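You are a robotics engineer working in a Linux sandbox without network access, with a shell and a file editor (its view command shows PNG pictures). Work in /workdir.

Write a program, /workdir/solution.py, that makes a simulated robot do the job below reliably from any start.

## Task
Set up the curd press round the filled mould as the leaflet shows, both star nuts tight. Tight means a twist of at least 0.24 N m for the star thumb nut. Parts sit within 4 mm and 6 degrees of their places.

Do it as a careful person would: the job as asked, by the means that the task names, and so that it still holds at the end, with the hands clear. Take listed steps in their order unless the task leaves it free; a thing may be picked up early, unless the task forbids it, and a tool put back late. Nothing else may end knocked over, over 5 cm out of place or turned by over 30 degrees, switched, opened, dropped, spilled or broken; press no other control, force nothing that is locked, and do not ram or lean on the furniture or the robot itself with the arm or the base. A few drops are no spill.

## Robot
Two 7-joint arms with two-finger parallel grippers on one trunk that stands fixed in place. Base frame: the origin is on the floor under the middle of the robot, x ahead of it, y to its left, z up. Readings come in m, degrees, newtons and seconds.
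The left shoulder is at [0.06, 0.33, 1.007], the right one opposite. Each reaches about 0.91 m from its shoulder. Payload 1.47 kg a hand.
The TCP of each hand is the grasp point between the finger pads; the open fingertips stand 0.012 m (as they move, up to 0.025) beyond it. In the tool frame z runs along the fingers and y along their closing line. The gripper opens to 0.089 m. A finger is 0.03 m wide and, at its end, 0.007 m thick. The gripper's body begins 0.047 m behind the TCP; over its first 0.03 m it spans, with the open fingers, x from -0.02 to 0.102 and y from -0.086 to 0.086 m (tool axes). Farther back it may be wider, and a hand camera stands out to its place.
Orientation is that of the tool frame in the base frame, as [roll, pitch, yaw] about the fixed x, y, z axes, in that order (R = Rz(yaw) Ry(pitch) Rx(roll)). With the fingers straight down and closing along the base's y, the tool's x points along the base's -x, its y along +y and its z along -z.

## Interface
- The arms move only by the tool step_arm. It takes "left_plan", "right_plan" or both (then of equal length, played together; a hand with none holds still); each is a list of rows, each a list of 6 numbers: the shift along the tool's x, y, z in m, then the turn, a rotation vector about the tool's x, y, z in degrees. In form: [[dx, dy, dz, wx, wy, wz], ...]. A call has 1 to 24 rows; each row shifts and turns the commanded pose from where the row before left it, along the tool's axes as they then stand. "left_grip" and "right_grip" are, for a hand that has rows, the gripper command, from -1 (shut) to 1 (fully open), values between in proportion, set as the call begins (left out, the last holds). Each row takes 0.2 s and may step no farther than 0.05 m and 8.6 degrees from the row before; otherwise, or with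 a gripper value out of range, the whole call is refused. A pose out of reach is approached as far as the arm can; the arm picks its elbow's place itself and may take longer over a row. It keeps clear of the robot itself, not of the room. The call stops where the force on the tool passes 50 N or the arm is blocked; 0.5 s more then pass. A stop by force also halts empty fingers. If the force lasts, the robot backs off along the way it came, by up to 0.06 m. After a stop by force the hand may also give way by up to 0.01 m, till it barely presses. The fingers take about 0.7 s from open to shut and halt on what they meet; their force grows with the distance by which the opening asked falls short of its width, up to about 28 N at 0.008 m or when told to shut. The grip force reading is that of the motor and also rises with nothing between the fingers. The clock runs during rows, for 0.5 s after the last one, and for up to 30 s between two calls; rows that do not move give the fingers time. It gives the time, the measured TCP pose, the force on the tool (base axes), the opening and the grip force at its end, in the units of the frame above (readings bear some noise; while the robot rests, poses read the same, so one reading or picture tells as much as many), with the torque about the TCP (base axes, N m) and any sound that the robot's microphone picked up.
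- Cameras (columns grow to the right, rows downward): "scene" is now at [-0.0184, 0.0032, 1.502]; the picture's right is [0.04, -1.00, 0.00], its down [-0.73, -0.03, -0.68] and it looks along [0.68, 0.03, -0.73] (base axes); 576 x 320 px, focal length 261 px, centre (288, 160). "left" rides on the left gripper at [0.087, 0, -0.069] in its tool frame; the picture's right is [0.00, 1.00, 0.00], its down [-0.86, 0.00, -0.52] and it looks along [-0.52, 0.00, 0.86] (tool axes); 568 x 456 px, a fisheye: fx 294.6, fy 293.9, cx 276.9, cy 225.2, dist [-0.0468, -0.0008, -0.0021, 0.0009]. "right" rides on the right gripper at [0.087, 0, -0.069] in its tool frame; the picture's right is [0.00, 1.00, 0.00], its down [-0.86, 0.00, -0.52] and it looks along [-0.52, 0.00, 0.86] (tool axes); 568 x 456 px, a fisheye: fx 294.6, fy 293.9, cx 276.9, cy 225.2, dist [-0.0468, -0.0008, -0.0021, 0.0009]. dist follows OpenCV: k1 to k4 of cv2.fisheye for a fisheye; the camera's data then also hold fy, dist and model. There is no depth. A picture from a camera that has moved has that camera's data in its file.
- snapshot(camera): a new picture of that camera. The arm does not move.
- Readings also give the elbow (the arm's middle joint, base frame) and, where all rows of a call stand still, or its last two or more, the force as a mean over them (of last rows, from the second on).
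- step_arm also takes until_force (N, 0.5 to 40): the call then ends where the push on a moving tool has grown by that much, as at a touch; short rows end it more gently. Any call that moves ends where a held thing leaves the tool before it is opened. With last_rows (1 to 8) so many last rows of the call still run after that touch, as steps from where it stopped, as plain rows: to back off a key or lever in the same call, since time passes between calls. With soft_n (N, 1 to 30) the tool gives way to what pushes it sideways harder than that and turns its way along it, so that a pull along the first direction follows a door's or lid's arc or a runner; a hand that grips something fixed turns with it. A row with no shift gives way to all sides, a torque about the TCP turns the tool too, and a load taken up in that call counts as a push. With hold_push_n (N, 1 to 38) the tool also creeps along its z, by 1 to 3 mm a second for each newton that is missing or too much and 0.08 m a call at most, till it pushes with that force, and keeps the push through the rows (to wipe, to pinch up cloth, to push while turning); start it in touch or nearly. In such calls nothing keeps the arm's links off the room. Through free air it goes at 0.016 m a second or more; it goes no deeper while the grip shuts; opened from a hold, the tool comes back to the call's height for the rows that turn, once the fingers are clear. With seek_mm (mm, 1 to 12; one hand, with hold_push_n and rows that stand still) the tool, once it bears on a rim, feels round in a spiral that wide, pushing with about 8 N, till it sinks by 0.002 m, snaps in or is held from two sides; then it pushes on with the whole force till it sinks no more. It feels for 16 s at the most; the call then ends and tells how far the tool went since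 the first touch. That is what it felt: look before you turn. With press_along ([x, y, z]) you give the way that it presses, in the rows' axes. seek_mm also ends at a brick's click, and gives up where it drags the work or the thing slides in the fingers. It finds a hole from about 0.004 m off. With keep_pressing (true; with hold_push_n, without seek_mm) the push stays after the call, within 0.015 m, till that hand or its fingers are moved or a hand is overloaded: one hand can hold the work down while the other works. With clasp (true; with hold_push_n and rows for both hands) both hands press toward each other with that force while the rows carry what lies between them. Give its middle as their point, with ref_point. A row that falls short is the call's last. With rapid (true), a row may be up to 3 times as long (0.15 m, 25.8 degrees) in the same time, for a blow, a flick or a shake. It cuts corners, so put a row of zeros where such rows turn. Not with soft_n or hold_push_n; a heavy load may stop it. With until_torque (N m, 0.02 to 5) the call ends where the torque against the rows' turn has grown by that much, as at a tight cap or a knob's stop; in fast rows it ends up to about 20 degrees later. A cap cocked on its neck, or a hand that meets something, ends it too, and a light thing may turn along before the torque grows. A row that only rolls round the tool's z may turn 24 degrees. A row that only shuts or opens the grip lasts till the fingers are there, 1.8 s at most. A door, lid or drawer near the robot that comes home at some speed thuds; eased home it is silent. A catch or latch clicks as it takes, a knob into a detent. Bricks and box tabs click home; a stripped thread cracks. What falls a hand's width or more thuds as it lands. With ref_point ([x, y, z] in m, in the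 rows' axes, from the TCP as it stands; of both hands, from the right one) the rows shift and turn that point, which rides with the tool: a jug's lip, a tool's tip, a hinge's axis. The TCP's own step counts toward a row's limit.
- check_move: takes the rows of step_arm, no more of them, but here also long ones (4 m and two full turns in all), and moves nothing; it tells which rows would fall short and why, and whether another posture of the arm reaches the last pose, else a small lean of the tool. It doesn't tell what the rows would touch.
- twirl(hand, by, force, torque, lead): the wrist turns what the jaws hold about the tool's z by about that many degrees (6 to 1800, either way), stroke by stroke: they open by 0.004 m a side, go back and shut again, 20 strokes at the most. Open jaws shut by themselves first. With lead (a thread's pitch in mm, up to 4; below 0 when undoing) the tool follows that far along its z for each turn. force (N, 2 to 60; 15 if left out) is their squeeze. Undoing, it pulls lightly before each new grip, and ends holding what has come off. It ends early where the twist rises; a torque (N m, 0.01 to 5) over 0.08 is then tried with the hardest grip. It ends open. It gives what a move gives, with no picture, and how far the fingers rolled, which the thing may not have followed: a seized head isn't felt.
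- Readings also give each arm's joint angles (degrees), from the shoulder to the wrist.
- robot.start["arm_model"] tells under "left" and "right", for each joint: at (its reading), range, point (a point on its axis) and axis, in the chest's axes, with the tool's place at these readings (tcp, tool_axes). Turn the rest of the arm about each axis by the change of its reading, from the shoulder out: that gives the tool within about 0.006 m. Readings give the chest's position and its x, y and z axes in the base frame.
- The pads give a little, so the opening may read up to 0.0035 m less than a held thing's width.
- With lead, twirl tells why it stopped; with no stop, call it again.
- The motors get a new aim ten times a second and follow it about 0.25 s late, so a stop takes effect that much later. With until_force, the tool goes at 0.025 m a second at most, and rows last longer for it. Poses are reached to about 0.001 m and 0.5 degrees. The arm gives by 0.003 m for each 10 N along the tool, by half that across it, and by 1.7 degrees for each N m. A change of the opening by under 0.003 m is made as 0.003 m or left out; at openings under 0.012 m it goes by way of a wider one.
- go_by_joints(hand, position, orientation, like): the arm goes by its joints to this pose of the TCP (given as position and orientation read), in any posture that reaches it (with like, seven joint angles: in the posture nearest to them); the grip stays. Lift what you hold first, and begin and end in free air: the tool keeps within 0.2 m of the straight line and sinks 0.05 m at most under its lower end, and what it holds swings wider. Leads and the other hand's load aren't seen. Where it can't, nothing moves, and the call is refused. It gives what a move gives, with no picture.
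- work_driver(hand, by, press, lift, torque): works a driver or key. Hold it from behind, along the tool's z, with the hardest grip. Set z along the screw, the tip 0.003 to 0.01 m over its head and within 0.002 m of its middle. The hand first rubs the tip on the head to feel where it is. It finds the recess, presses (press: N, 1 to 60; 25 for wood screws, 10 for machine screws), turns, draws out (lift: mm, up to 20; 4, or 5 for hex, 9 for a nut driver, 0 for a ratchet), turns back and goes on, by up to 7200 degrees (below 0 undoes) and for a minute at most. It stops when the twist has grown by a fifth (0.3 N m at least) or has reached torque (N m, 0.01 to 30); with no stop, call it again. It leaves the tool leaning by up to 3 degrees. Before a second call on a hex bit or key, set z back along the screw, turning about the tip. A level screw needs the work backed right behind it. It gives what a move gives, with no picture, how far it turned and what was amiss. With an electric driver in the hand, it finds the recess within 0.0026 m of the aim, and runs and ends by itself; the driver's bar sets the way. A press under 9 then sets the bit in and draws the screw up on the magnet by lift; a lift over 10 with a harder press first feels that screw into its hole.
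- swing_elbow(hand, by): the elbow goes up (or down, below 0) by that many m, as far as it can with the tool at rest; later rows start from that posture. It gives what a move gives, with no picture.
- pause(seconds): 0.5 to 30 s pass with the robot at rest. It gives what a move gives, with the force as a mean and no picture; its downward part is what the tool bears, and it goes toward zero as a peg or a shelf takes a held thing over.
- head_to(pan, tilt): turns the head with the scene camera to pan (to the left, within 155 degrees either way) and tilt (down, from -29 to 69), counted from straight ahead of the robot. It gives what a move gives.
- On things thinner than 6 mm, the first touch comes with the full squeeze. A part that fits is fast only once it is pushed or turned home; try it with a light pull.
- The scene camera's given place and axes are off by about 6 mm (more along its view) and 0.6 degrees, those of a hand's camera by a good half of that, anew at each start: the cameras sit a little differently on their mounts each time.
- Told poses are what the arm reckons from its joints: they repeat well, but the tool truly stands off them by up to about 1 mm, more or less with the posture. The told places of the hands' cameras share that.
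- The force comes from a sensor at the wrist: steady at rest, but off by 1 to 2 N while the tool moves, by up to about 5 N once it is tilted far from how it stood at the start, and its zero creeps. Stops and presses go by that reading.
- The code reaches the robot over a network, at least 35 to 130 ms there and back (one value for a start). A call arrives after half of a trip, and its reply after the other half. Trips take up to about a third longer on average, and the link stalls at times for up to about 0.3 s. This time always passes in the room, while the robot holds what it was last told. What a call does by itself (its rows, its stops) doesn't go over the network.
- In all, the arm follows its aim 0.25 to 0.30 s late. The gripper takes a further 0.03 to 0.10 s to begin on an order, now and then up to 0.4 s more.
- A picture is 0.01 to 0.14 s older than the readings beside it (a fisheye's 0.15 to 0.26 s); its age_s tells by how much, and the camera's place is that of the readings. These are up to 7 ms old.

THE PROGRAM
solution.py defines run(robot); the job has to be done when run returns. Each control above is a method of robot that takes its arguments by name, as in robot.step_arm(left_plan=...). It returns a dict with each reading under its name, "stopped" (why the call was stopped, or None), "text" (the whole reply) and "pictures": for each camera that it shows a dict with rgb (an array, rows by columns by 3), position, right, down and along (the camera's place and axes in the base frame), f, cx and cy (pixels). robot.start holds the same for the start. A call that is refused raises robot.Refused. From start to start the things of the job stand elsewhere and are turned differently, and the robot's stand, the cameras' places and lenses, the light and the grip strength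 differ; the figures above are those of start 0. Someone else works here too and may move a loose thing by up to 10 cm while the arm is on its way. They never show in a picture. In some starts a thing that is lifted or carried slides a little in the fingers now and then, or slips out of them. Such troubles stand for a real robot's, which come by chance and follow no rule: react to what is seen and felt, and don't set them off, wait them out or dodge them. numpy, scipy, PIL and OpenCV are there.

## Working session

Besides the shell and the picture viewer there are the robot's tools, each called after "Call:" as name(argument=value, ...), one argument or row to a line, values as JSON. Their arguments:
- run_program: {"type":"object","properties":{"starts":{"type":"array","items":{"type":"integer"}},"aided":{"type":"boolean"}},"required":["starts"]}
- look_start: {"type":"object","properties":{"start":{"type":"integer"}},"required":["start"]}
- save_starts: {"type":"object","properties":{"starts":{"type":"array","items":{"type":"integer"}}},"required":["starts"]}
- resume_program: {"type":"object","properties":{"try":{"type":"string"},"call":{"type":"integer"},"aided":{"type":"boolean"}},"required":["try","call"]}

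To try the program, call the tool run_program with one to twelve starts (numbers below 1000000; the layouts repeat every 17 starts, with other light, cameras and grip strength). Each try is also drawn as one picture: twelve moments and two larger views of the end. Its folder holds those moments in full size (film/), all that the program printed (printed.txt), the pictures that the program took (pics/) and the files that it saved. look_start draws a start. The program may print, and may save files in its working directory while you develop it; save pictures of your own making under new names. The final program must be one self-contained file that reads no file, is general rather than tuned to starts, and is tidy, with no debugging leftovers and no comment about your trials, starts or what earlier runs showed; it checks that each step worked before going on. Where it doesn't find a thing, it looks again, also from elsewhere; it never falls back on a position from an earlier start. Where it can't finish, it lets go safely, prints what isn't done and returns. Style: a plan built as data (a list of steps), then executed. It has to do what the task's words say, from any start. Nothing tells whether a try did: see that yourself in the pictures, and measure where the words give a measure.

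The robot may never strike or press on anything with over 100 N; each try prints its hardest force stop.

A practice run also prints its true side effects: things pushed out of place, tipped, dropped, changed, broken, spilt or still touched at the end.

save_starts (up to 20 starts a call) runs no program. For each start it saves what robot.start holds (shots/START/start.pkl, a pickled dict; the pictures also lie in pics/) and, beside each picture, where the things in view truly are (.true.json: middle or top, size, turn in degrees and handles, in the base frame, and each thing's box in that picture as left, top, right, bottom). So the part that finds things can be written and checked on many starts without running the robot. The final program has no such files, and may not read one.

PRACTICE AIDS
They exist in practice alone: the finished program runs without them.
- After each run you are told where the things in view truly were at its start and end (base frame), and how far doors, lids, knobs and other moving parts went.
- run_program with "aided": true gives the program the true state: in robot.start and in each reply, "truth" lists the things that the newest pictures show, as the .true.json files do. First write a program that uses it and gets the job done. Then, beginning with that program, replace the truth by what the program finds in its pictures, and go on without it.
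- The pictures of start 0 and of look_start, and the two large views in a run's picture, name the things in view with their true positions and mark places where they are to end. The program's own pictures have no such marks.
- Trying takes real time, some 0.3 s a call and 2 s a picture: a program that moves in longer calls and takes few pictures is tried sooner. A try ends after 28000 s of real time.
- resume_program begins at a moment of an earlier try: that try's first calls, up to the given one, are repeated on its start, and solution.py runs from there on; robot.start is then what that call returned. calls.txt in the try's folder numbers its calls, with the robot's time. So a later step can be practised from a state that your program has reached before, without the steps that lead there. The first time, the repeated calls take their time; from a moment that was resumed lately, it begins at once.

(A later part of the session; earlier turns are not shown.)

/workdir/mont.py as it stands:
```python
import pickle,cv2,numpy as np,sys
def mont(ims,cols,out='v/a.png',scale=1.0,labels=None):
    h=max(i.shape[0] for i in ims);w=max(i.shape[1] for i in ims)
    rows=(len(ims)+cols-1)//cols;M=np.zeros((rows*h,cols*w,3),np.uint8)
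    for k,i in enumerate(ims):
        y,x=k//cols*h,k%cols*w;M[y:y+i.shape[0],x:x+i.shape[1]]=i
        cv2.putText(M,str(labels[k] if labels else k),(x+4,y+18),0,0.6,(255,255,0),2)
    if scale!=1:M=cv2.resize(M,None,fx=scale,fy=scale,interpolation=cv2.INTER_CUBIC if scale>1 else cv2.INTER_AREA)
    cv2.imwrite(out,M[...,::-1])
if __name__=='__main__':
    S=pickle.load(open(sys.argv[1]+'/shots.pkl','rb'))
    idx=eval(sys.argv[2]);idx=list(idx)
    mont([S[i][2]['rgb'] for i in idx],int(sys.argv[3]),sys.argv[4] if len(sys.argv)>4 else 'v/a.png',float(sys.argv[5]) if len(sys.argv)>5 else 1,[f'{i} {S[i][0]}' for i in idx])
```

```bash
cd /workdir; python3 mont.py runs/007_start0 "range(6)" 3 v/a.png; cat solution.py | tail -30; cat runs/006_start15/solution.py | tail -60; ls v | head -80
```

```text
    if toward is None: toward=heading
    return Rz(toward)@Ry(-tilt)@Rz(-toward)@R
def az(h,p): return np.degrees(np.arctan2(p[1]-SH[h][1],p[0]-SH[h][0]))
def wrap(a): return (a+180)%360-180
def home(b,h,p,heading):
    a=az(h,p); sg=1 if h=='right' else -1
    like=[sg*a,0,0,100,0,80,-sg*wrap(heading-a)]
    b.last=b.r.go_by_joints(hand=h,position=list(map(float,p)),orientation=list(map(float,Rot.from_matrix(ori(heading)).as_euler('xyz',degrees=True))),like=list(map(float,like)))
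    print('home',h,b.last[h+'_joint angles'],b.last['time'],b.last['stopped'])
def look2(b,h,target,dist,R,tag=''):
    b.go(h,np.array(target)-R@CAMA*dist-R@CAMP,R); return b.snap(h,tag)
def grip(b,h,g,n=1):
    b.last=b.r.step_arm(**{h+'_plan':[[0]*6]*n,h+'_grip':g}); print('grip',g,b.last[h+'_opening'],b.last[h+'_grasp_force'],b.last[h+'_position'],b.last[h+'_force'],b.last['time'])
def T(b,name): return [t for t in b.r.start['truth'] if t['name']==name]
def G(w): return float(np.clip(w/0.089*2-1,-1,1))
def touch(b,h,d,f=3,step=0.003):
    p,R=b.pose(h); n=int(np.ceil(d/step)); v=R.T@[0,0,-d/n]
    b.last=b.r.step_arm(**{h+'_plan':[[*map(float,v),0,0,0]]*n},until_force=f)
    print('touch',b.last[h+'_position'],b.last[h+'_force'],b.last[h+'_opening'],b.last['stopped'],b.last['time'])
    return np.array(b.last[h+'_position'])
import io,contextlib
def run(robot):
    b=B(robot)
    with contextlib.redirect_stdout(io.StringIO()):
        for h,y in(('right',-0.45),('left',0.45)):
            p,R=b.pose(h); b.go(h,[min(p[0],0.4),p[1],1.1],R); home(b,h,[0.42,y,1.08],0)
        for h,ys in(('right',(-0.42,-0.14)),('left',(0.36,0.1))):
            for y in ys: b.go(h,[0.58,y,1.06],ori(0,20)); b.snap(h,'over')
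            b.go(h,[0.66,ys[1],1.02],ori(0,15)); b.snap(h,'cal')
            if h=='right': b.go(h,[0.42,-0.45,1.08],ori(0))
        s.go(h,p,R); return s.snap(h,tag)
SH={'left':np.array([0.06,0.33,1.007]),'right':np.array([0.06,-0.33,1.007])}
def ori(heading,tilt=0,toward=None):
    """camera side points to heading; fingers lean by tilt toward azimuth `toward`"""
    R=Rz(heading+180)@DOWN
    if toward is None: toward=heading
    return Rz(toward)@Ry(-tilt)@Rz(-toward)@R
def az(h,p): return np.degrees(np.arctan2(p[1]-SH[h][1],p[0]-SH[h][0]))
def wrap(a): return (a+180)%360-180
def home(b,h,p,heading):
    a=az(h,p); sg=1 if h=='right' else -1
    like=[sg*a,0,0,100,0,80,-sg*wrap(heading-a)]
    b.last=b.r.go_by_joints(hand=h,position=list(map(float,p)),orientation=list(map(float,Rot.from_matrix(ori(heading)).as_euler('xyz',degrees=True))),like=list(map(float,like)))
    print('home',h,b.last[h+'_joint angles'],b.last['time'],b.last['stopped'])
def look2(b,h,target,dist,R,tag=''):
    b.go(h,np.array(target)-R@CAMA*dist-R@CAMP,R); return b.snap(h,tag)
def grip(b,h,g,n=1):
    b.last=b.r.step_arm(**{h+'_plan':[[0]*6]*n,h+'_grip':g}); print('grip',g,b.last[h+'_opening'],b.last[h+'_grasp_force'],b.last[h+'_position'],b.last[h+'_force'],b.last['time'])
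def T(b,name): return [t for t in b.r.start['truth'] if t['name']==name]
def G(w): return float(np.clip(w/0.089*2-1,-1,1))
def touch(b,h,d,f=3,step=0.003):
    p,R=b.pose(h); n=int(np.ceil(d/step)); v=R.T@[0,0,-d/n]
    b.last=b.r.step_arm(**{h+'_plan':[[*map(float,v),0,0,0]]*n},until_force=f)
    print('touch',b.last[h+'_position'],b.last[h+'_force'],b.last[h+'_opening'],b.last['stopped'],b.last['time'])
    return np.array(b.last[h+'_position'])
def show(b,h,p,hd,w,tag,dist,z,hd2=0):
    o='left' if h=='right' else 'right'; sg=1 if h=='left' else -1
    R=ori(hd)
    b.go(h,[p[0]-0.03,p[1],0.9],R,grip=G(w)); b.go(h,[p[0],p[1],z+0.04],R); b.snap(h,tag+' pre')
    b.go(h,[p[0],p[1],z],R,step=0.01); grip(b,h,-1); b.snap(h,tag+' held')
    b.go(h,[p[0],p[1],z+0.05],R,step=0.01)
    b.go(h,[0.5,sg*0.35,0.95],R)
    c=np.array([0.45,sg*0.1,1.1]); b.go(h,c+[0,sg*0.2,0],ori(hd2)); b.go(h,c,ori(hd2))
    t=c-[0,0,0.025]
    for tilt in (59,95):
        Ro=ori(-sg*90,tilt,sg*90)
        look2(b,o,t,dist,Ro,tag+' side')
    b.go(o,[0.45,-sg*0.3,1.1],ori(-sg*90,40,sg*90))
    b.go(h,[0.5,sg*0.35,1.05],R)
    b.go(h,[p[0],p[1],z+0.05],R); b.go(h,[p[0],p[1],z+0.02],R); touch(b,h,0.03); grip(b,h,G(w)); b.go(h,[p[0]-0.0,p[1],0.86],R)
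def run(robot):
    b=B(robot)
    home(b,'left',[0.45,0.35,1.1],0)
    home(b,'right',[0.45,-0.35,1.1],0)
    P=lambda n,i=0:np.array(T(b,n)[i]['centre'])
    odd=[t for t in robot.start['truth'] if t['tilt']>5 and t['centre'][1]<0]
    if odd:
        for t in odd:
            p=np.array(t['centre'])
            for hd in (0,110,-110):
                R=ori(hd); b.go('right',[0.55,-0.45,0.92],R); look2(b,'right',p,0.17,R,t['name'])
        return
    show(b,'left',P('draining stand')+[0,-0.047,0],0,0.025,'stand',0.22,0.805,hd2=0)
    b.go('left',[0.45,0.35,1.1],ori(0))
    grip(b,'left',1)
    show(b,'right',P('follower disc'),0,0.04,'follower',0.16,0.80)
    show(b,'right',P('pressure block'),0,0.06,'block',0.15,0.80)
    show(b,'right',P('star thumb nut'),90,0.05,'nut',0.14,0.797,90)
    show(b,'right',P('brass collar',0) if P('brass collar',0)[0]>0.6 else P('brass collar',1),90,0.035,'collar',0.14,0.793,90)
    show(b,'right',P('cross bar'),0,0.05,'bar',0.2,0.798)
a.png
b.png
corr004.npy
```

View /workdir/v/a.png

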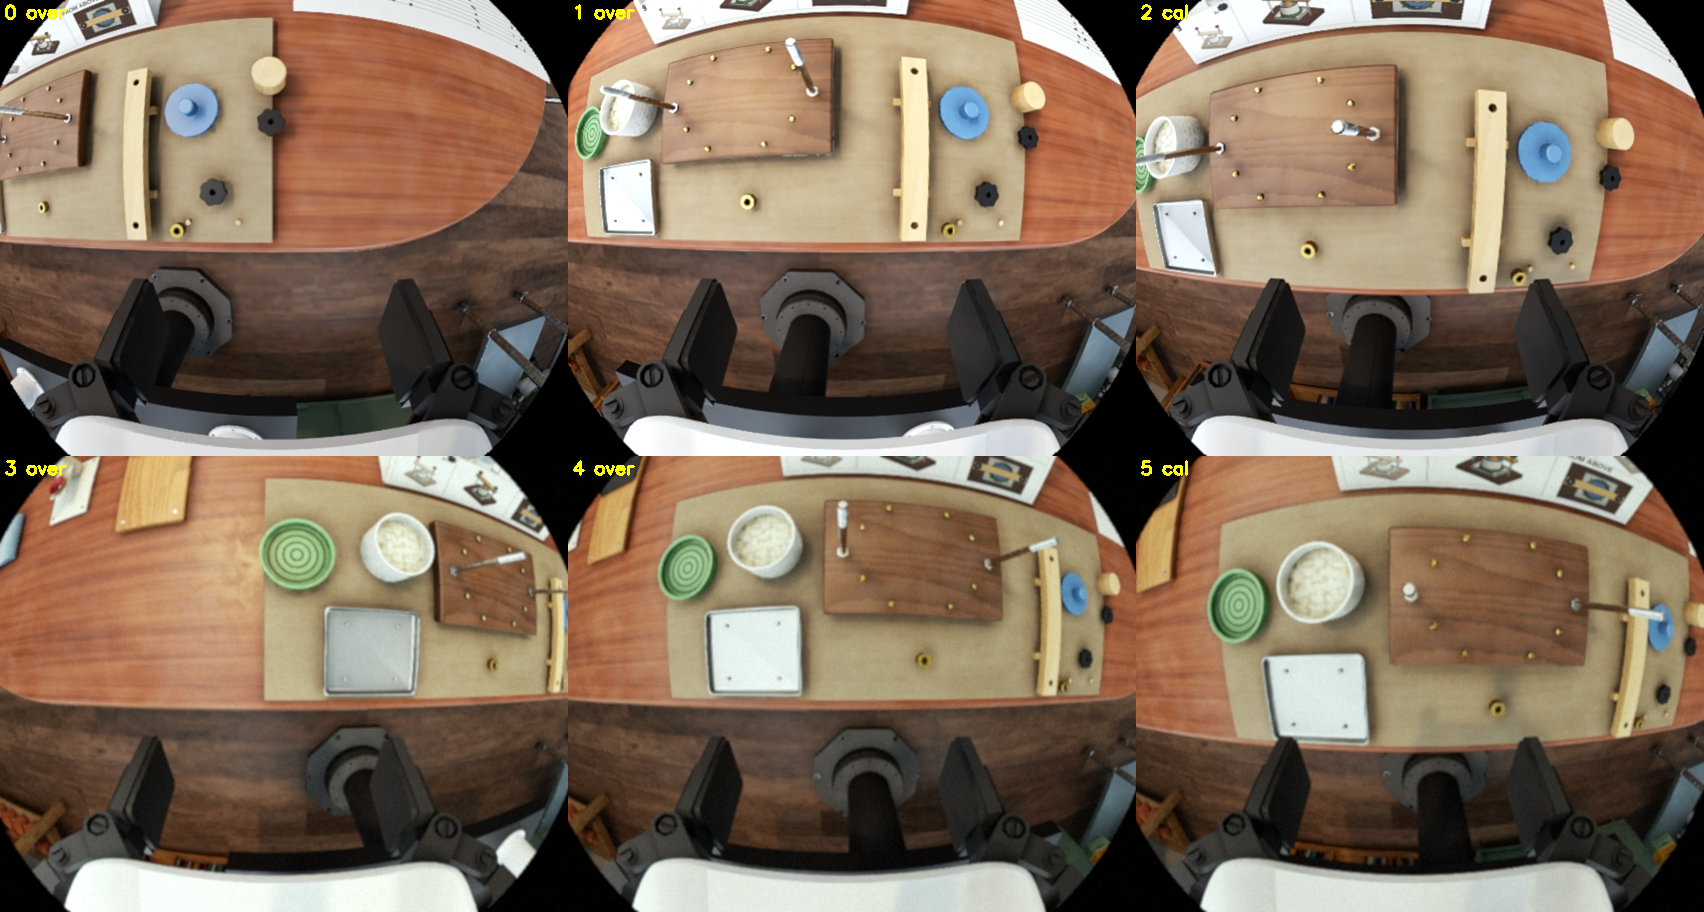

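```bash
cd /workdir; python3 -c "
import cv2
a=cv2.imread('start0/pics/000_scene.png');print(a.shape);cv2.imwrite('v/a.png',cv2.resize(a,None,fx=1400/a.shape[1],fy=1400/a.shape[1],interpolation=cv2.INTER_CUBIC))"; cat runs/004_start0/printed.txt | tail -20
```

```text
(320, 576, 3)
go right [ 0.53 -0.15  1.1 ] err mm [-0.2  0.4 -0.3] deg [ 0.  -0.   0.3] F [-0.5, -0.1, 0.1] J [17.1, 5.5, 4.2, 88.6, -0.3, 85.9, -69.0] t 79.1 []
grip -1 0.0 18.7 [0.5297, -0.1496, 1.0996] [-0.5, -0.2, 0.0] 81.6
grip -0.3 0.0307 0.2 [0.5297, -0.1496, 1.0996] [-0.5, -0.2, 0.0] 84.9
go left [0.45 0.35 1.1 ] err mm [ 0.9  0.2 -0.2] deg [-0.1 -0.2 -0.3] F [-0.1, -0.1, -0.1] J [-1.8, -16.7, -1.1, 112.3, -0.2, 84.2, -3.1] t 90.9 []
go right [ 0.703 -0.1    1.   ] err mm [ 0.3 -1.4 -0.3] deg [-0.  -0.2 -0.3] F [-0.1, -0.5, 0.1] J [22.5, 26.4, -3.6, 83.1, 1.6, 50.3, 0.2] t 94.4 []
go right [ 0.733 -0.1    0.97 ] err mm [ 0.  -0.1  0.3] deg [0.1 0.1 0.3] F [-0.4, -0.1, 0.6] J [21.0, 34.0, -3.1, 76.1, 2.5, 50.0, -1.6] t 96.6 []
go right [ 0.733 -0.1    0.925] err mm [-0.4  0.4  0.8] deg [0.1 0.1 0.3] F [-0.2, -0.7, 0.0] J [21.0, 35.8, -2.8, 80.5, 2.5, 43.8, -1.6] t 100.2 []
grip -1 0.0077 27.5 [0.7329, -0.1009, 0.926] [0.2, -2.8, 0.6] 102.3
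go right [ 0.713 -0.1    0.925] err mm [ 1.5 -1.2  0.2] deg [-0.2 -0.1 -0. ] F [2.1, -4.7, 0.2] J [21.9, 32.0, -3.2, 86.7, 1.9, 41.3, -0.6] t 104.9 []
[0.08, -0.01, 0.01]
go right [ 0.693 -0.1    0.925] err mm [ 0.2 -0.4 -0.3] deg [-0.2 -0.1 -0.1] F [1.7, -4.9, 0.3] J [22.9, 28.1, -3.3, 92.9, 1.4, 39.0, 0.5] t 106.5 []
[0.01, 0.0, -0.01]
go right [ 0.673 -0.1    0.925] err mm [-0.9  0.9 -0.6] deg [ 0.1 -0.1  0.3] F [1.1, -3.6, 0.1] J [23.5, 24.5, -3.1, 98.6, 1.2, 36.9, 1.0] t 108.1 []
[-0.09, 0.0, 0.0]
go right [ 0.653 -0.1    0.925] err mm [-0.5  1.5 -0.9] deg [0.2 0.1 0.4] F [0.5, -2.5, 0.1] J [24.2, 21.2, -3.0, 103.5, 0.7, 35.3, 1.9] t 109.5 []
[0.0, -0.06, 0.06]
go right [ 0.633 -0.1    0.925] err mm [-0.1  1.8 -1.2] deg [0.2 0.1 0. ] F [0.6, 0.8, 0.1] J [25.2, 17.9, -3.1, 108.3, -0.1, 33.8, 3.6] t 110.9 []
[0.09, 0.01, 0.07]
grip 0 0.0442 0.0 [0.6324, -0.0997, 0.9264] [0.2, -0.6, -0.2] 113.2
go right [ 0.633 -0.1    1.05 ] err mm [-0.6  0.5 -1.5] deg [-0.3  0.  -0.1] F [-0.2, -0.5, -0.3] J [25.0, 11.9, -2.9, 95.4, -1.1, 52.8, 3.9] t 114.6 []
```

View /workdir/v/a.png

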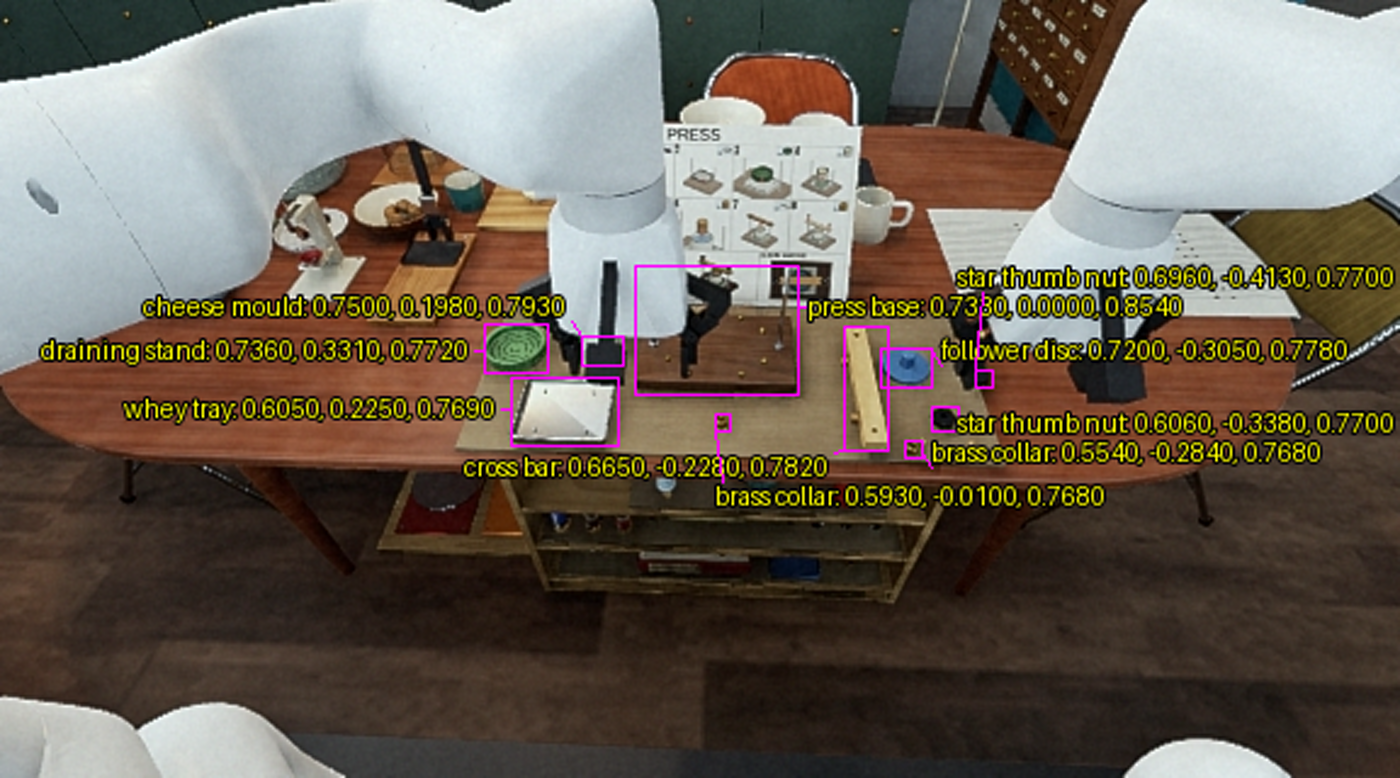

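```bash
cd /workdir; cat > lib1.py <<'EOF'
import numpy as np, pickle
from scipy.spatial.transform import Rotation as Rot
np.set_printoptions(precision=4,suppress=True,linewidth=170)
SH={'left':np.array([0.06,0.33,1.007]),'right':np.array([0.06,-0.33,1.007])}
DOWN=np.diag([-1.,1,-1])
def turn(v): return Rot.from_rotvec(v,degrees=True).as_matrix()
def wrap(a): return (a+180)%360-180
def unit(a): return np.array([np.cos(np.radians(a)),np.sin(np.radians(a)),0])
def bearing(v): return np.degrees(np.arctan2(v[1],v[0]))
def frame(heading,lean=(0,0)): return turn([lean[1],-lean[0],0])@turn([0,0,heading+180])@DOWN
def ori(heading,tilt=0): return frame(heading,tilt*unit(heading))
def split(R):
    z=R[:,2];lean=np.degrees(np.arccos(np.clip(-z[2],-1,1)))*unit(bearing(z))[:2]
    return bearing(turn([lean[1],-lean[0],0]).T@R[:,0]),lean
def depth(w): return 0.0254-0.0567+np.sqrt(0.0567**2-((w-0.0165)/2)**2)
def stretch(h,p,R):
    w=p-0.2466*R[:,2];d=SH[h]-w;d=d-R[:,2]*(d@R[:,2]);return np.linalg.norm(w+0.076*d/np.linalg.norm(d)-SH[h])
UP=np.array([0,0,1.])
class Hand:
    def __init__(s,robot,side,shots):
        s.r=robot;s.h=side;s.last=robot.start;s.aim=s.pose();s.shots=shots
    def get(s,k): return s.last[s.h+'_'+k]
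    def pose(s): return np.array(s.get('position')),Rot.from_euler('xyz',s.get('orientation'),degrees=True).as_matrix()
    def say(s,t): print(t,s.h[0],s.pose()[0],'F',s.get('force'),'T',s.get('wrist_torque'),'w',s.get('opening'),'t',s.last['time'],(s.last['stopped'] or '')[:150])
    def rows(s,way,step,spin):
        p0,R0=s.aim;out=[]
        for p1,R1 in way:
            p1=np.array(p1,float)
            if stretch(s.h,p1,R1)>0.638: print('FAR',p1,stretch(s.h,p1,R1))
            (h0,l0),(h1,l1)=split(R0),split(R1);a0,a1=bearing(p0-SH[s.h]),bearing(p1-SH[s.h])
            h0,h1=a0+wrap(h0-a0),a1+wrap(h1-a1)
            n=max(1,int(np.ceil(max(np.linalg.norm(p1-p0)/step,(abs(h1-h0)+np.linalg.norm(l1-l0))/spin))));R=R0
            for i in range(1,n+1):
                Q=frame(h0+(h1-h0)*i/n,l0+(l1-l0)*i/n)
                out.append([*map(float,R.T@(p1-p0)/n),*map(float,Rot.from_matrix(R.T@Q).as_rotvec(degrees=True))]);R=Q
            p0,R0=p1,R1
        return out
    def call(s,rows,w=None,**kw):
        a={s.h+'_plan':rows}
        if w is not None: a[s.h+'_grip']=float(np.clip(w/0.089*2-1,-1,1))
        s.last=s.r.step_arm(**a,**kw)
    def go(s,*way,w=None,step=0.04,spin=8,**kw):
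        rows=s.rows(way,step,spin)
        while rows:
            s.call(rows[:24],w,**kw);rows=rows[24:]
            if s.last['stopped']: break
        p,R=s.pose();q=np.array(way[-1][0],float)
        s.aim=(q,way[-1][1]) if not s.last['stopped'] and np.linalg.norm(p-q)<0.002 and 'soft_n' not in kw and 'hold_push_n' not in kw else (p,R)
        if s.last['stopped'] and 'until_force' not in kw: s.say('STOP')
    def settle(s,p,R,tol=0.0004):
        s.go((p,R),step=0.01)
        for i in range(5):
            e=np.array(p)-s.pose()[0]
            if np.linalg.norm(e[:2])<tol: break
            s.go((s.aim[0]+0.7*e,R))
        return e
    def grip(s,w): s.call([[0]*6],w)
    def touch(s,d,f=3,step=0.003,**kw):
        s.go((s.aim[0]-UP*d,s.aim[1]),step=step,until_force=f,**kw);s.say('touch');return s.pose()[0]
    def snap(s,tag=''):
        s.last=s.r.pause(seconds=0.5);pic=s.r.snapshot(camera=s.h)['pictures'][s.h]
        s.shots.append((tag,s.h,pic,{k:v for k,v in s.last.items() if k!='pictures'}));pickle.dump(s.shots,open('shots.pkl','wb'));return pic
    def home(s):
        sg=1 if s.h=='right' else -1;p=np.array([0.42,-sg*0.45,1.08]);q,R=s.pose();s.go(([min(q[0],0.4),q[1],1.1],R));a=bearing(p-SH[s.h])
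        s.last=s.r.go_by_joints(hand=s.h,position=list(map(float,p)),orientation=list(map(float,Rot.from_matrix(ori(0)).as_euler('xyz',degrees=True))),like=[float(v) for v in (sg*a,0,0,100,0,80,sg*a)])
        s.aim=s.pose()
    def park(s): s.go(([0.42,SH[s.h][1]/0.33*0.45,1.08],ori(0)))
def T(robot,name): return [t for t in robot.start['truth'] if t['name']==name]
EOF
cat > t.py <<'EOF'
def run(robot):
    S=[];L=Hand(robot,'left',S);Rr=Hand(robot,'right',S)
    P=lambda n,i=0:np.array(T(robot,n)[i]['centre'])
    L.home();Rr.home()
    c=P('press base');yaw=T(robot,'press base')[0]['yaw'];u=unit(yaw);v=unit(yaw+90);c[2]=0
    print(c,yaw,u,v)
    # tray
    t=P('whey tray');t[2]=0;R=ori(-90)
    g=t+[-0.059,0,0.767+depth(0.003)]
    L.go((g+UP*0.15,R),w=0.02);L.go((g+UP*0.03,R),(g,R),step=0.01);L.grip(0);L.say('tray');L.go((g+UP*0.05,R),step=0.01);L.snap('tray held')
    R2=ori(yaw);q=c-0.059*v+UP*(g[2]+0.02)
    L.go((g+UP*0.2,R));print(stretch('left',q+UP*0.18,R2))
    L.go((q+UP*0.18,R2));L.go((q+UP*0.015,R2),step=0.02);L.settle(q+UP*0.015,R2);L.snap('tray over');L.touch(0.03);L.grip(0.012);L.go((q+UP*0.04,R2),step=0.01);L.snap('tray put');L.go((q+UP*0.18,R2))
    # stand
    t=P('draining stand');t[2]=0;R=ori(-90)
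    g=t+[-0.046,0,0.774+depth(0.008)]
    L.go((g+UP*0.16,R),w=0.025);L.go((g+UP*0.03,R),(g,R),step=0.01);L.grip(0);L.say('stand');L.go((g+UP*0.05,R),step=0.01);L.snap('stand held')
    q=c-0.046*v+UP*(g[2]+0.022)
    L.go((g+UP*0.18,R));L.go((q+UP*0.16,R2));L.go((q+UP*0.02,R2),step=0.02);L.settle(q+UP*0.02,R2);L.snap('stand over');L.touch(0.035);L.grip(0.014);L.go((q+UP*0.04,R2),step=0.01);L.snap('stand put');L.go((q+UP*0.16,R2))
    # mould
    t=P('cheese mould');t[2]=0;R=ori(-20,15)
    g=t+UP*0.815
    L.go((g+UP*0.17+[-0.04,0,0],R),w=0.089);L.go((g+UP*0.04,R));L.settle(g+UP*0.04,R);L.snap('mould pre');L.go((g,R),step=0.01);L.grip(0);L.say('mould');L.go((g+UP*0.05,R),step=0.01);L.snap('mould held')
    R2=ori(yaw+90,20);q=c+UP*(g[2]+0.032)
    L.go((g+UP*0.09,R),([0.56,0.2,0.91],R),([0.5,0.1,0.91],R2),(q+UP*0.06-0.12*v,R2),(q+UP*0.06,R2));L.settle(q+UP*0.02,R2);L.snap('mould over');L.touch(0.04);L.grip(0.089);L.go((q+UP*0.06,R2),step=0.01);L.snap('mould put');L.go((q+UP*0.1-0.1*v,R2));L.park()
    # follower
    t=P('follower disc');t[2]=0;R=ori(0)
    g=t+UP*(0.778+depth(0.022));H=Rr
    H.go((g+UP*0.1,R),w=0.04);H.go((g+UP*0.03,R),(g,R),step=0.01);H.grip(0);H.say('follower');H.go((g+UP*0.05,R),step=0.01);H.snap('follower held')
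    R2=ori(yaw+90);q=c+UP*(g[2]+0.11)
    H.go((g+UP*0.12,R),([0.56,-0.3,0.93],R),([0.5,-0.2,0.93],R2),(q+UP*0.02-0.12*v,R2),(q+UP*0.02,R2));H.settle(q,R2);H.snap('follower over');H.touch(0.06);H.snap('follower in');H.grip(0.035);H.go((q+UP*0.02,R2),step=0.01);H.snap('follower put');H.go((q+UP*0.02-0.12*v,R2),([0.5,-0.2,0.93],R2))
    # block
    t=P('pressure block');t[2]=0;R=ori(0)
    g=t+UP*(0.783+depth(0.042))
    H.go((g+UP*0.1,R),w=0.06);H.go((g+UP*0.03,R),(g,R),step=0.01);H.grip(0);H.say('block');H.go((g+UP*0.05,R),step=0.01);H.snap('block held')
    q=c+UP*(g[2]+0.125)
    H.go((g+UP*0.12,R),([0.56,-0.3,0.95],R),([0.5,-0.2,0.95],R2),(q+UP*0.02-0.12*v,R2),(q+UP*0.02,R2));H.settle(q,R2);H.snap('block over');H.touch(0.06);H.snap('block in');H.grip(0.055);H.go((q+UP*0.02,R2),step=0.01);H.snap('block put');H.go((q+UP*0.02-0.12*v,R2),([0.5,-0.2,0.95],R2))
    # bar
    t=P('cross bar');t[2]=0;R=ori(0)
    g=t+UP*(0.776+depth(0.032))
    H.go((g+UP*0.1,R),w=0.05);H.go((g+UP*0.03,R),(g,R),step=0.01);H.grip(0);H.say('bar');H.go((g+UP*0.05,R),step=0.01);H.snap('bar held')
    R2=ori(yaw+180);q=c+UP*(g[2]+0.947-0.773+0.006)
    H.go((g+UP*0.195,R),(q+UP*0.015,R2));H.settle(q,R2);H.snap('bar over');H.touch(0.06);H.snap('bar in')
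EOF
cat lib1.py t.py > solution.py
```

```text
(no output)
```

Call:
run_program(
  starts=[12],
  aided=true,
)

```text
start 12: the program ran to its end; ended at 198 s after 139 calls; force stops 0; side effects: cp bar is still touched; picture: runs/009_start12/film.png
truly, at the start (base frame, m): press base middle [0.617, -0.061, 0.854], turned -97.0 degrees; whey tray middle [0.605, 0.225, 0.769], turned -90.0 degrees; draining stand middle [0.73, 0.384, 0.77], turned 176.0 degrees; cheese mould middle [0.717, 0.144, 0.793], turned 27.0 degrees; follower disc middle [0.72, -0.305, 0.778], turned -90.0 degrees; pressure block middle [0.734, -0.395, 0.782], turned 118.0 degrees; cross bar middle [0.665, -0.228, 0.782], turned 0.0 degrees; brass collar middle [0.563, -0.428, 0.759], turned 179.0 degrees; brass collar middle [0.564, -0.371, 0.768], turned -91.0 degrees; star thumb nut middle [0.63, -0.3, 0.77], turned -90.0 degrees; star thumb nut middle [0.591, -0.358, 0.77], turned -177.0 degrees
truly, at the end (base frame, m): press base middle [0.617, -0.061, 0.854], turned -97.0 degrees; whey tray middle [0.617, -0.062, 0.797], turned -97.0 degrees; draining stand middle [0.619, -0.062, 0.804], turned 163.0 degrees; cheese mould middle [0.621, -0.061, 0.833], turned 42.0 degrees; follower disc middle [0.664, -0.373, 0.778], turned -91.0 degrees; pressure block middle [0.619, -0.063, 0.865], turned 112.0 degrees; cross bar middle [0.618, -0.062, 0.898], turned 83.0 degrees; brass collar middle [0.563, -0.428, 0.759], turned 179.0 degrees; brass collar middle [0.564, -0.371, 0.768], turned -91.0 degrees; star thumb nut middle [0.63, -0.3, 0.77], turned -90.0 degrees; star thumb nut middle [0.591, -0.358, 0.77], turned -177.0 degrees; dairy board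 middle [0.7, -0.02, 0.761], turned -90.0 degrees; curd press leaflet middle [0.975, -0.02, 0.883], turned -90.0 degrees
truly, parts that move: nutcracker lever turns from -95 (shut) to 0 (open) degrees: -95 at the start, -95 to -95 on the way, -95 at the end; cherry stoner plunger slides from 0 (shut) to 34 (open) mm: -0 at the start, -0 to -0 on the way, -0 at the end
[ 0.617 -0.061  0.   ] -97.0 [-0.1219 -0.9925  0.    ] [ 0.9925 -0.1219  0.    ]
tray l [0.5441 0.2255 0.7918] F [-0.6, 0.1, 0.4] T [-0.13, -0.06, -0.04] w 0.0028 t 17.4 
0.5996196705064873
touch l [ 0.5589 -0.0536  0.8194] F [-0.2, 0.3, 0.1] T [-0.04, -0.03, 0.0] w 0.0028 t 31.0 stopped in row 5 (left hand): the force on the tool changed by as much as was asked; the commanded pose now lies on the row's line, as far along as th
stand l [0.6838 0.3842 0.7982] F [0.0, 0.5, 0.4] T [-0.03, 0.05, 0.0] w 0.0081 t 44.4 
touch l [ 0.5719 -0.0556  0.8327] F [-0.1, -0.1, -0.5] T [0.04, 0.0, 0.0] w 0.0081 t 62.4 stopped in row 5 (left hand): the force on the tool changed by as much as was asked; the commanded pose now lies on the row's line, as far along as th
mould l [0.7163 0.1434 0.8162] F [-0.1, -0.5, 2.0] T [0.11, -0.05, -0.01] w 0.0849 t 82.5 
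touch l [ 0.617  -0.0606  0.8638] F [-0.1, -0.2, -4.0] T [0.03, -0.05, 0.01] w 0.0849 t 98.8 stopped in row 3 (left hand): the force on the tool changed by as much as was asked; the commanded pose now lies on the row's line, as far along as th
follower r [ 0.7203 -0.3056  0.8036] F [-0.1, -0.3, 0.0] T [0.03, -0.01, 0.0] w 0.0 t 115.0 
touch r [ 0.6174 -0.0609  0.8684] F [-0.2, -0.2, 1.0] T [0.03, -0.02, 0.01] w 0.0 t 131.3 stopped in row 17 (right hand): the force on the tool changed by as much as was asked; the commanded pose now lies on the row's line, as far along as 
block r [ 0.7335 -0.3941  0.8064] F [-0.1, -0.2, 0.3] T [0.03, -0.02, 0.01] w 0.0415 t 146.0 
touch r [ 0.6177 -0.0605  0.8895] F [-0.3, 0.6, 0.9] T [-0.06, -0.08, 0.0] w 0.0415 t 163.9 stopped in row 17 (right hand): the force on the tool changed by as much as was asked; the commanded pose now lies on the row's line, as far along as 
bar r [ 0.664  -0.2282  0.8041] F [-1.0, 0.5, 4.8] T [0.1, 0.2, -0.01] w 0.0319 t 177.9 
touch r [ 0.6174 -0.0609  0.9198] F [0.0, -0.1, -0.4] T [0.02, 0.01, 0.0] w 0.0319 t 196.7
```

```bash
cd /workdir; python3 mont.py runs/009_start12 "[0,1,2,4,5,6,7,8,9]" 3 v/a.png
```

```text
(no output)
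```

View /workdir/v/a.png

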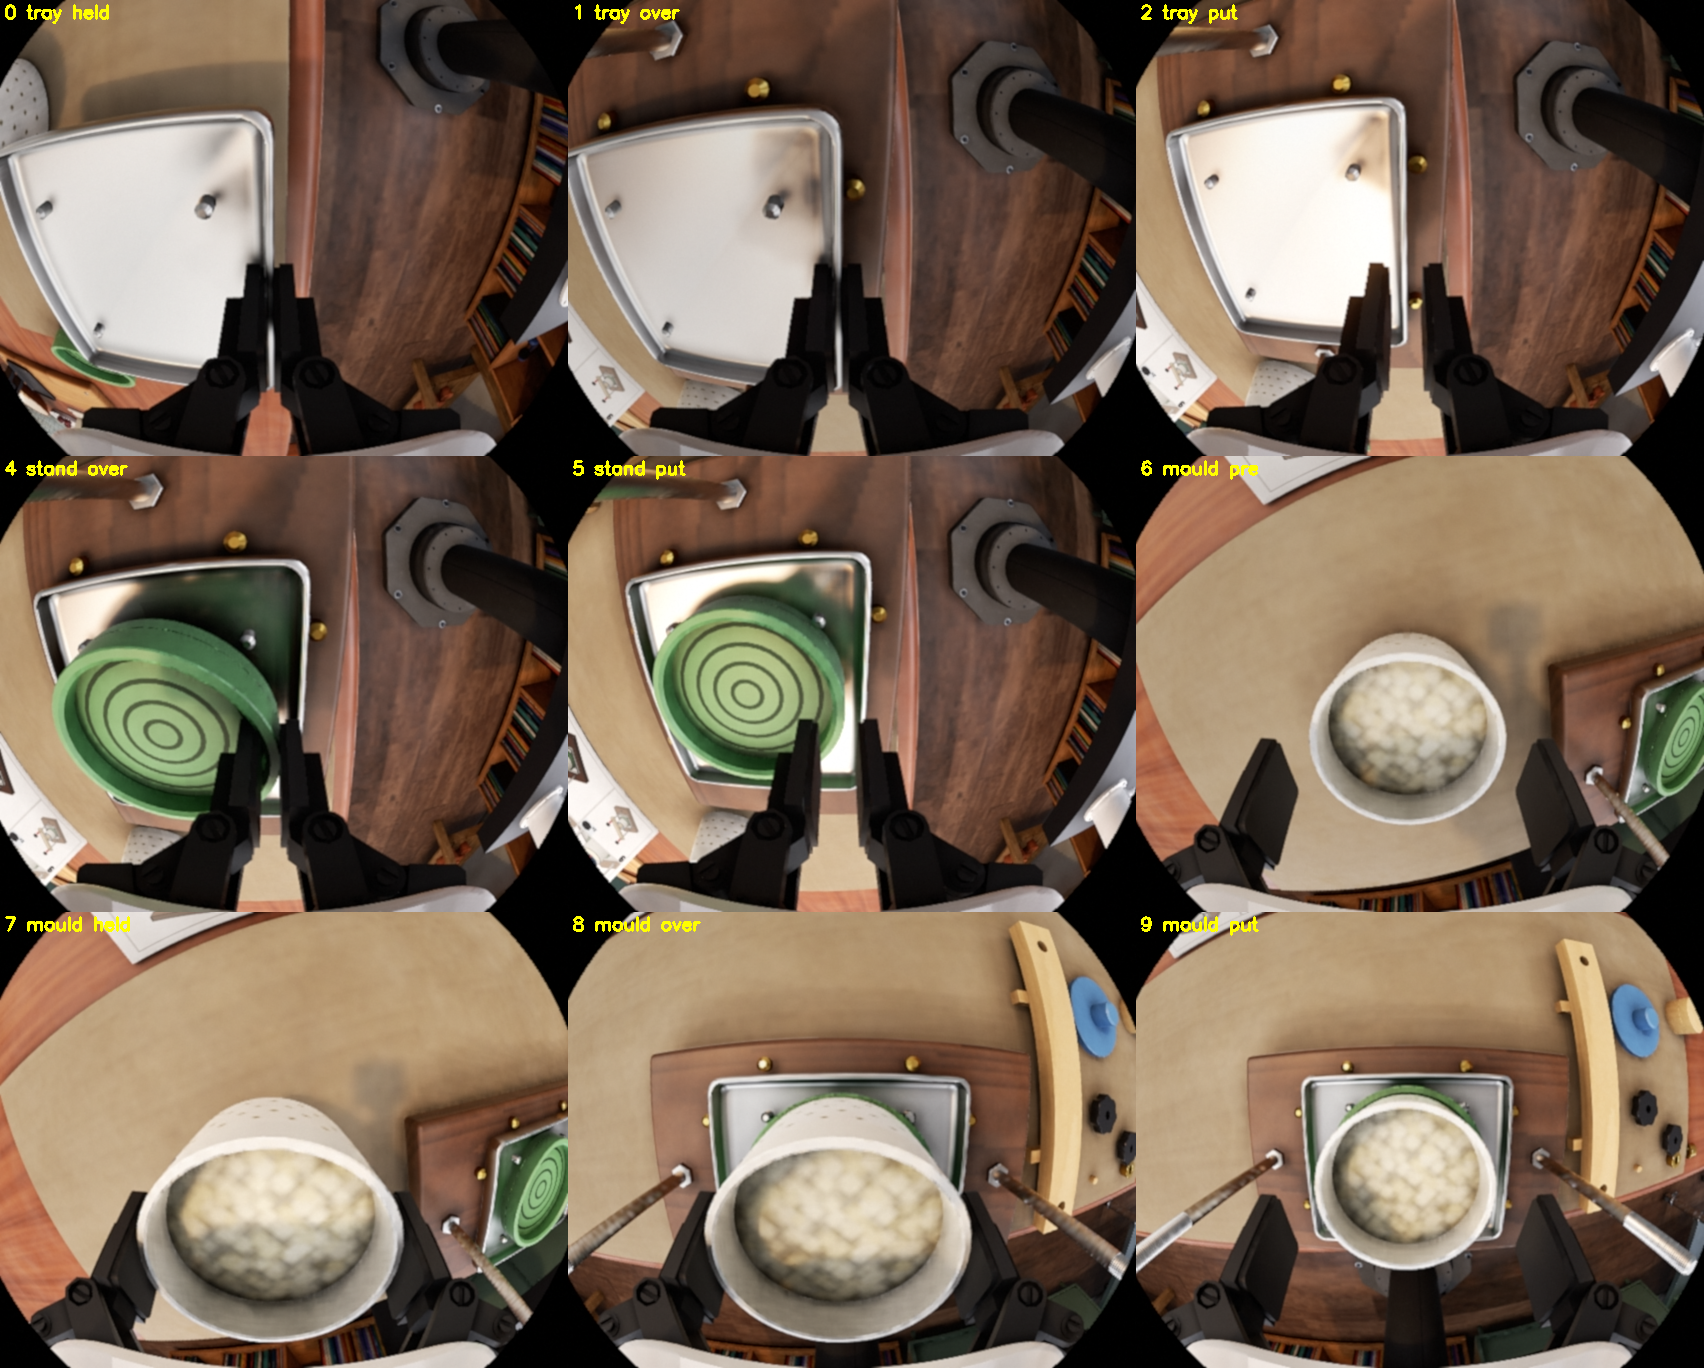

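View /workdir/runs/009_start12/film.png

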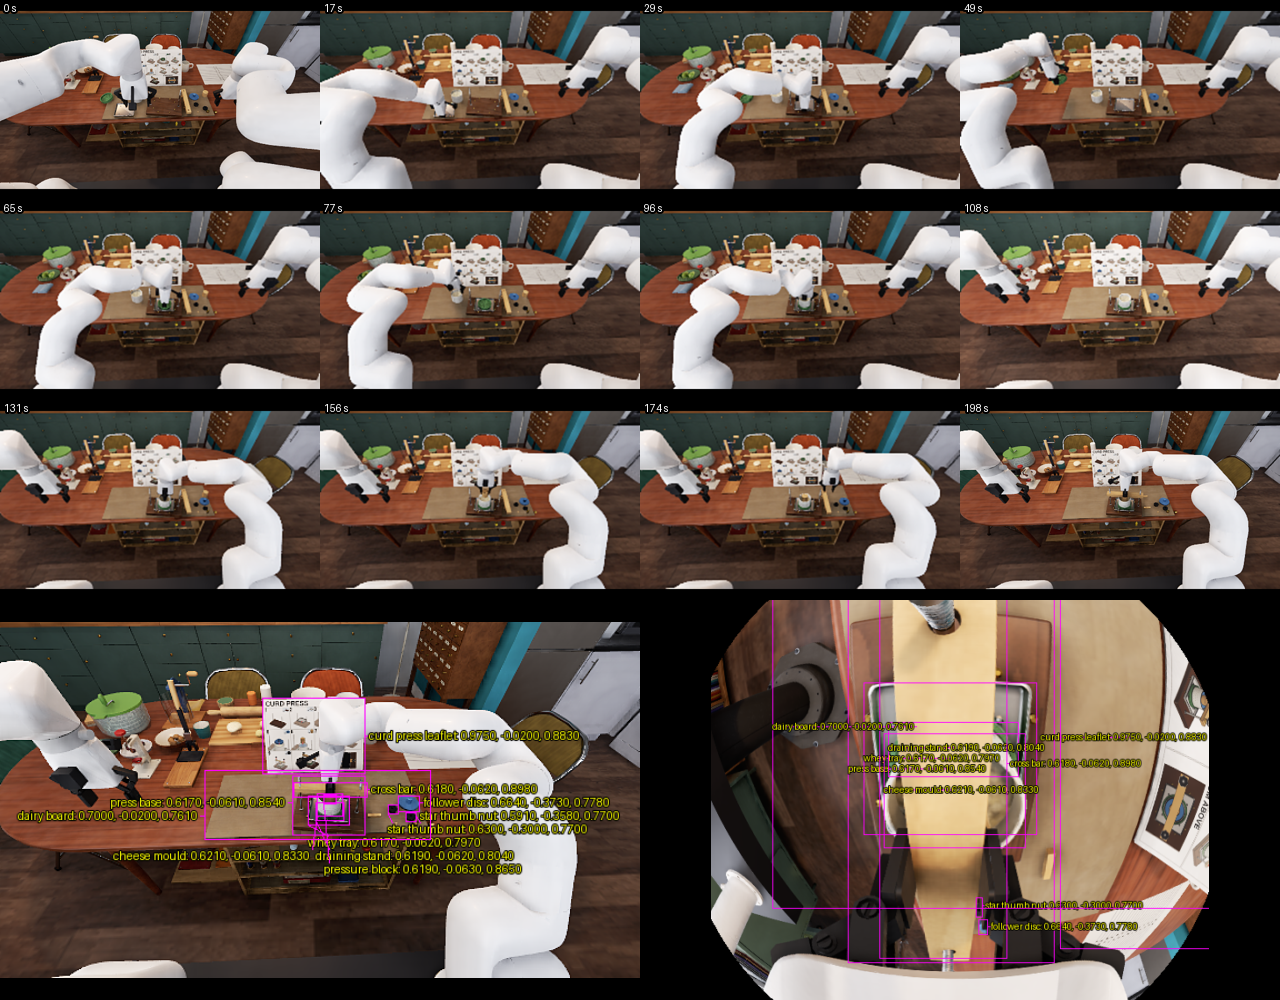

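```bash
cd /workdir; awk '$2>100 && $2<116' runs/009_start12/calls.txt
cat > t.py <<'EOF'
def run(robot):
    S=[];L=Hand(robot,'left',S);H=Hand(robot,'right',S)
    def P(n,near=None):
        t=robot.snapshot(camera='right')['truth'];t=[np.array(x['centre']) for x in t if x['name']==n]
        return min(t,key=lambda q:np.linalg.norm(q[:2]-near)) if near is not None else t[0]
    c=np.array([0.617,-0.061,0]);yaw=-97;u=unit(yaw);v=unit(yaw+90)
    H.go(([0.66,-0.35,0.95],ori(0)))
    t=P('follower disc');t[2]=0;R=ori(0)
    g=t+UP*(0.778+depth(0.022))
    H.go((g+UP*0.1,R),w=0.04);H.go((g+UP*0.03,R),(g,R),step=0.01);H.grip(0);H.say('follower');H.go((g+UP*0.05,R),step=0.01);H.snap('follower held')
    R2=ori(yaw+90);q=c+UP*(g[2]+0.11)+[0.004,0,0]
    H.go((g+UP*0.12,R),([0.56,-0.3,0.93],R),([0.5,-0.2,0.93],R2),(q+UP*0.02-0.12*v,R2),(q+UP*0.02,R2));H.settle(q,R2);H.snap('follower over');H.touch(0.06);H.snap('follower in');H.grip(0.035);H.go((q+UP*0.02,R2),step=0.01);H.snap('follower put');f=P('follower disc');print(f);H.go((q+UP*0.02-0.12*v,R2),([0.5,-0.2,0.93],R2))
    H.go(([0.66,-0.35,0.95],ori(0)))
    t=P('pressure block');t[2]=0;R=ori(0)
    g=t+UP*(0.783+depth(0.042))
    H.go((g+UP*0.1,R),w=0.06);H.go((g+UP*0.03,R),(g,R),step=0.01);H.grip(0);H.say('block');H.go((g+UP*0.05,R),step=0.01);H.snap('block held')
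    q=f*[1,1,0]+UP*(g[2]+0.125)
    H.go((g+UP*0.12,R),([0.56,-0.3,0.95],R),([0.5,-0.2,0.95],R2),(q+UP*0.02-0.12*v,R2),(q+UP*0.02,R2));H.settle(q,R2);H.snap('block over');H.touch(0.06);H.snap('block in');H.grip(0.055);H.go((q+UP*0.02,R2),step=0.01);H.snap('block put');print(P('pressure block'));H.go((q+UP*0.02-0.12*v,R2),([0.5,-0.2,0.95],R2))
    H.go(([0.6,-0.25,0.95],ori(0)))
    t=P('cross bar');t[2]=0;R=ori(0)
    g=t+UP*(0.776+depth(0.032))
    H.go((g+UP*0.1,R),w=0.05);H.go((g+UP*0.03,R),(g,R),step=0.01);H.grip(0);H.say('bar');H.go((g+UP*0.05,R),step=0.01);H.snap('bar held')
    R2=ori(yaw+180);q=c+UP*(g[2]+0.947-0.773+0.006)
    H.go((g+UP*0.195,R),(q+UP*0.015,R2));H.settle(q,R2);H.snap('bar over');H.touch(0.07);H.snap('bar in');H.grip(0.045);H.go((q+UP*0.02,R2),step=0.01);H.snap('bar put');print(P('cross bar'))
    H.go(([0.52,-0.33,1.0],ori(0)))
    t=P('brass collar',[0.564,-0.371]);t[2]=0;R=ori(-90)
    g=t+UP*(0.764+depth(0.019))
    H.go((g+UP*0.1,R),w=0.03);H.go((g+UP*0.03,R),(g,R),step=0.01);H.grip(0);H.say('collar');H.go((g+UP*0.05,R),step=0.01);H.snap('collar held')
    R2=ori(yaw+90);q=c+0.1025*u+UP*(g[2]+0.947-0.761+0.004)
    H.go((g+UP*0.2,R),(q+UP*0.015,R2));H.settle(q,R2);H.snap('collar over');H.touch(0.05);H.snap('collar in')
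EOF
cat lib1.py t.py > solution.py
```

```text
72 100.7 s step_arm
73 102.3 s step_arm
74 103.4 s pause
75 103.5 s snapshot
76 104.9 s step_arm
77 108.3 s step_arm
78 111.0 s step_arm
79 113.8 s step_arm
80 115.0 s step_arm
```

Call:
resume_program(
  try="009_start12",
  call=77,
  aided=true,
)

```text
start 12: the program ran to its end; ended at 224 s after 88 calls; force stops 1, the hardest at 50 N; side effects: cp bar is still touched; picture: runs/010_start12/film.png
truly, at the start (base frame, m): press base middle [0.617, -0.061, 0.854], turned -97.0 degrees; whey tray middle [0.605, 0.225, 0.769], turned -90.0 degrees; draining stand middle [0.73, 0.384, 0.77], turned 176.0 degrees; cheese mould middle [0.717, 0.144, 0.793], turned 27.0 degrees; follower disc middle [0.72, -0.305, 0.778], turned -90.0 degrees; pressure block middle [0.734, -0.395, 0.782], turned 118.0 degrees; cross bar middle [0.665, -0.228, 0.782], turned 0.0 degrees; brass collar middle [0.563, -0.428, 0.759], turned 179.0 degrees; brass collar middle [0.564, -0.371, 0.768], turned -91.0 degrees; star thumb nut middle [0.63, -0.3, 0.77], turned -90.0 degrees; star thumb nut middle [0.591, -0.358, 0.77], turned -177.0 degrees
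truly, at the end (base frame, m): press base middle [0.617, -0.061, 0.854], turned -97.0 degrees; whey tray middle [0.617, -0.062, 0.797], turned -97.0 degrees; draining stand middle [0.619, -0.062, 0.804], turned 163.0 degrees; cheese mould middle [0.621, -0.062, 0.833], turned 42.0 degrees; follower disc middle [0.664, -0.371, 0.778], turned -91.0 degrees; pressure block middle [0.664, -0.37, 0.792], turned 114.0 degrees; cross bar middle [0.618, -0.064, 0.956], turned 83.0 degrees; brass collar middle [0.563, -0.428, 0.759], turned 179.0 degrees; brass collar middle [0.566, -0.371, 0.768], turned -90.0 degrees; star thumb nut middle [0.63, -0.3, 0.77], turned -90.0 degrees; star thumb nut middle [0.592, -0.357, 0.77], turned -175.0 degrees; dairy board middle [0.7, -0.02, 0.761], turned -90.0 degrees; curd press leaflet middle [0.975, -0.02, 0.883], turned -90.0 degrees
truly, parts that move: nutcracker lever turns from -95 (shut) to 0 (open) degrees: -95 at the start, -95 to -95 on the way, -95 at the end; cherry stoner plunger slides from 0 (shut) to 34 (open) mm: -0 at the start, -0 to -0 on the way, -0 at the end
follower r [ 0.7202 -0.3044  0.8038] F [-0.2, -0.4, 0.2] T [0.05, -0.03, 0.0] w 0.0 t 116.4 
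touch r [ 0.621  -0.0602  0.8685] F [-0.3, -0.1, 0.8] T [-0.02, -0.04, 0.0] w 0.0 t 130.9 stopped in row 17 (right hand): the force on the tool changed by as much as was asked; the commanded pose now lies on the row's line, as far along as 
[ 0.664 -0.373  0.778]
block r [ 0.7341 -0.3951  0.8073] F [-0.1, 0.2, 0.4] T [-0.06, -0.03, 0.0] w 0.0415 t 148.8 
touch r [ 0.6648 -0.3732  0.8705] F [-0.5, 0.1, 0.2] T [-0.01, -0.07, 0.0] w 0.0415 t 168.0 
[ 0.664 -0.37   0.792]
bar r [ 0.6665 -0.2268  0.8054] F [-1.8, 1.3, 7.5] T [0.07, -0.02, -0.02] w 0.0319 t 183.1 
touch r [ 0.6172 -0.0604  0.9792] F [-0.2, 0.3, 0.2] T [0.02, -0.06, -0.02] w 0.0319 t 197.3 stopped in row 3 (right hand): the force on the tool changed by as much as was asked; the commanded pose now lies on the row's line, as far along as t
[ 0.618 -0.064  0.956]
collar r [ 0.5633 -0.372   0.7994] F [-0.7, 0.3, 2.1] T [-0.09, 0.07, -0.01] w 0.0 t 212.1 stopped in row 1 (right hand): the force on the tool passed its limit at 50 N (the readings are from after the stop); the commanded pose is now the me
touch r [ 0.6048 -0.1632  0.9895] F [-0.9, -0.3, 1.7] T [-0.05, -0.05, 0.01] w 0.0 t 222.3 stopped in row 2 (right hand): the force on the tool changed by as much as was asked; the commanded pose now lies on the row's line, as far along as t
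```

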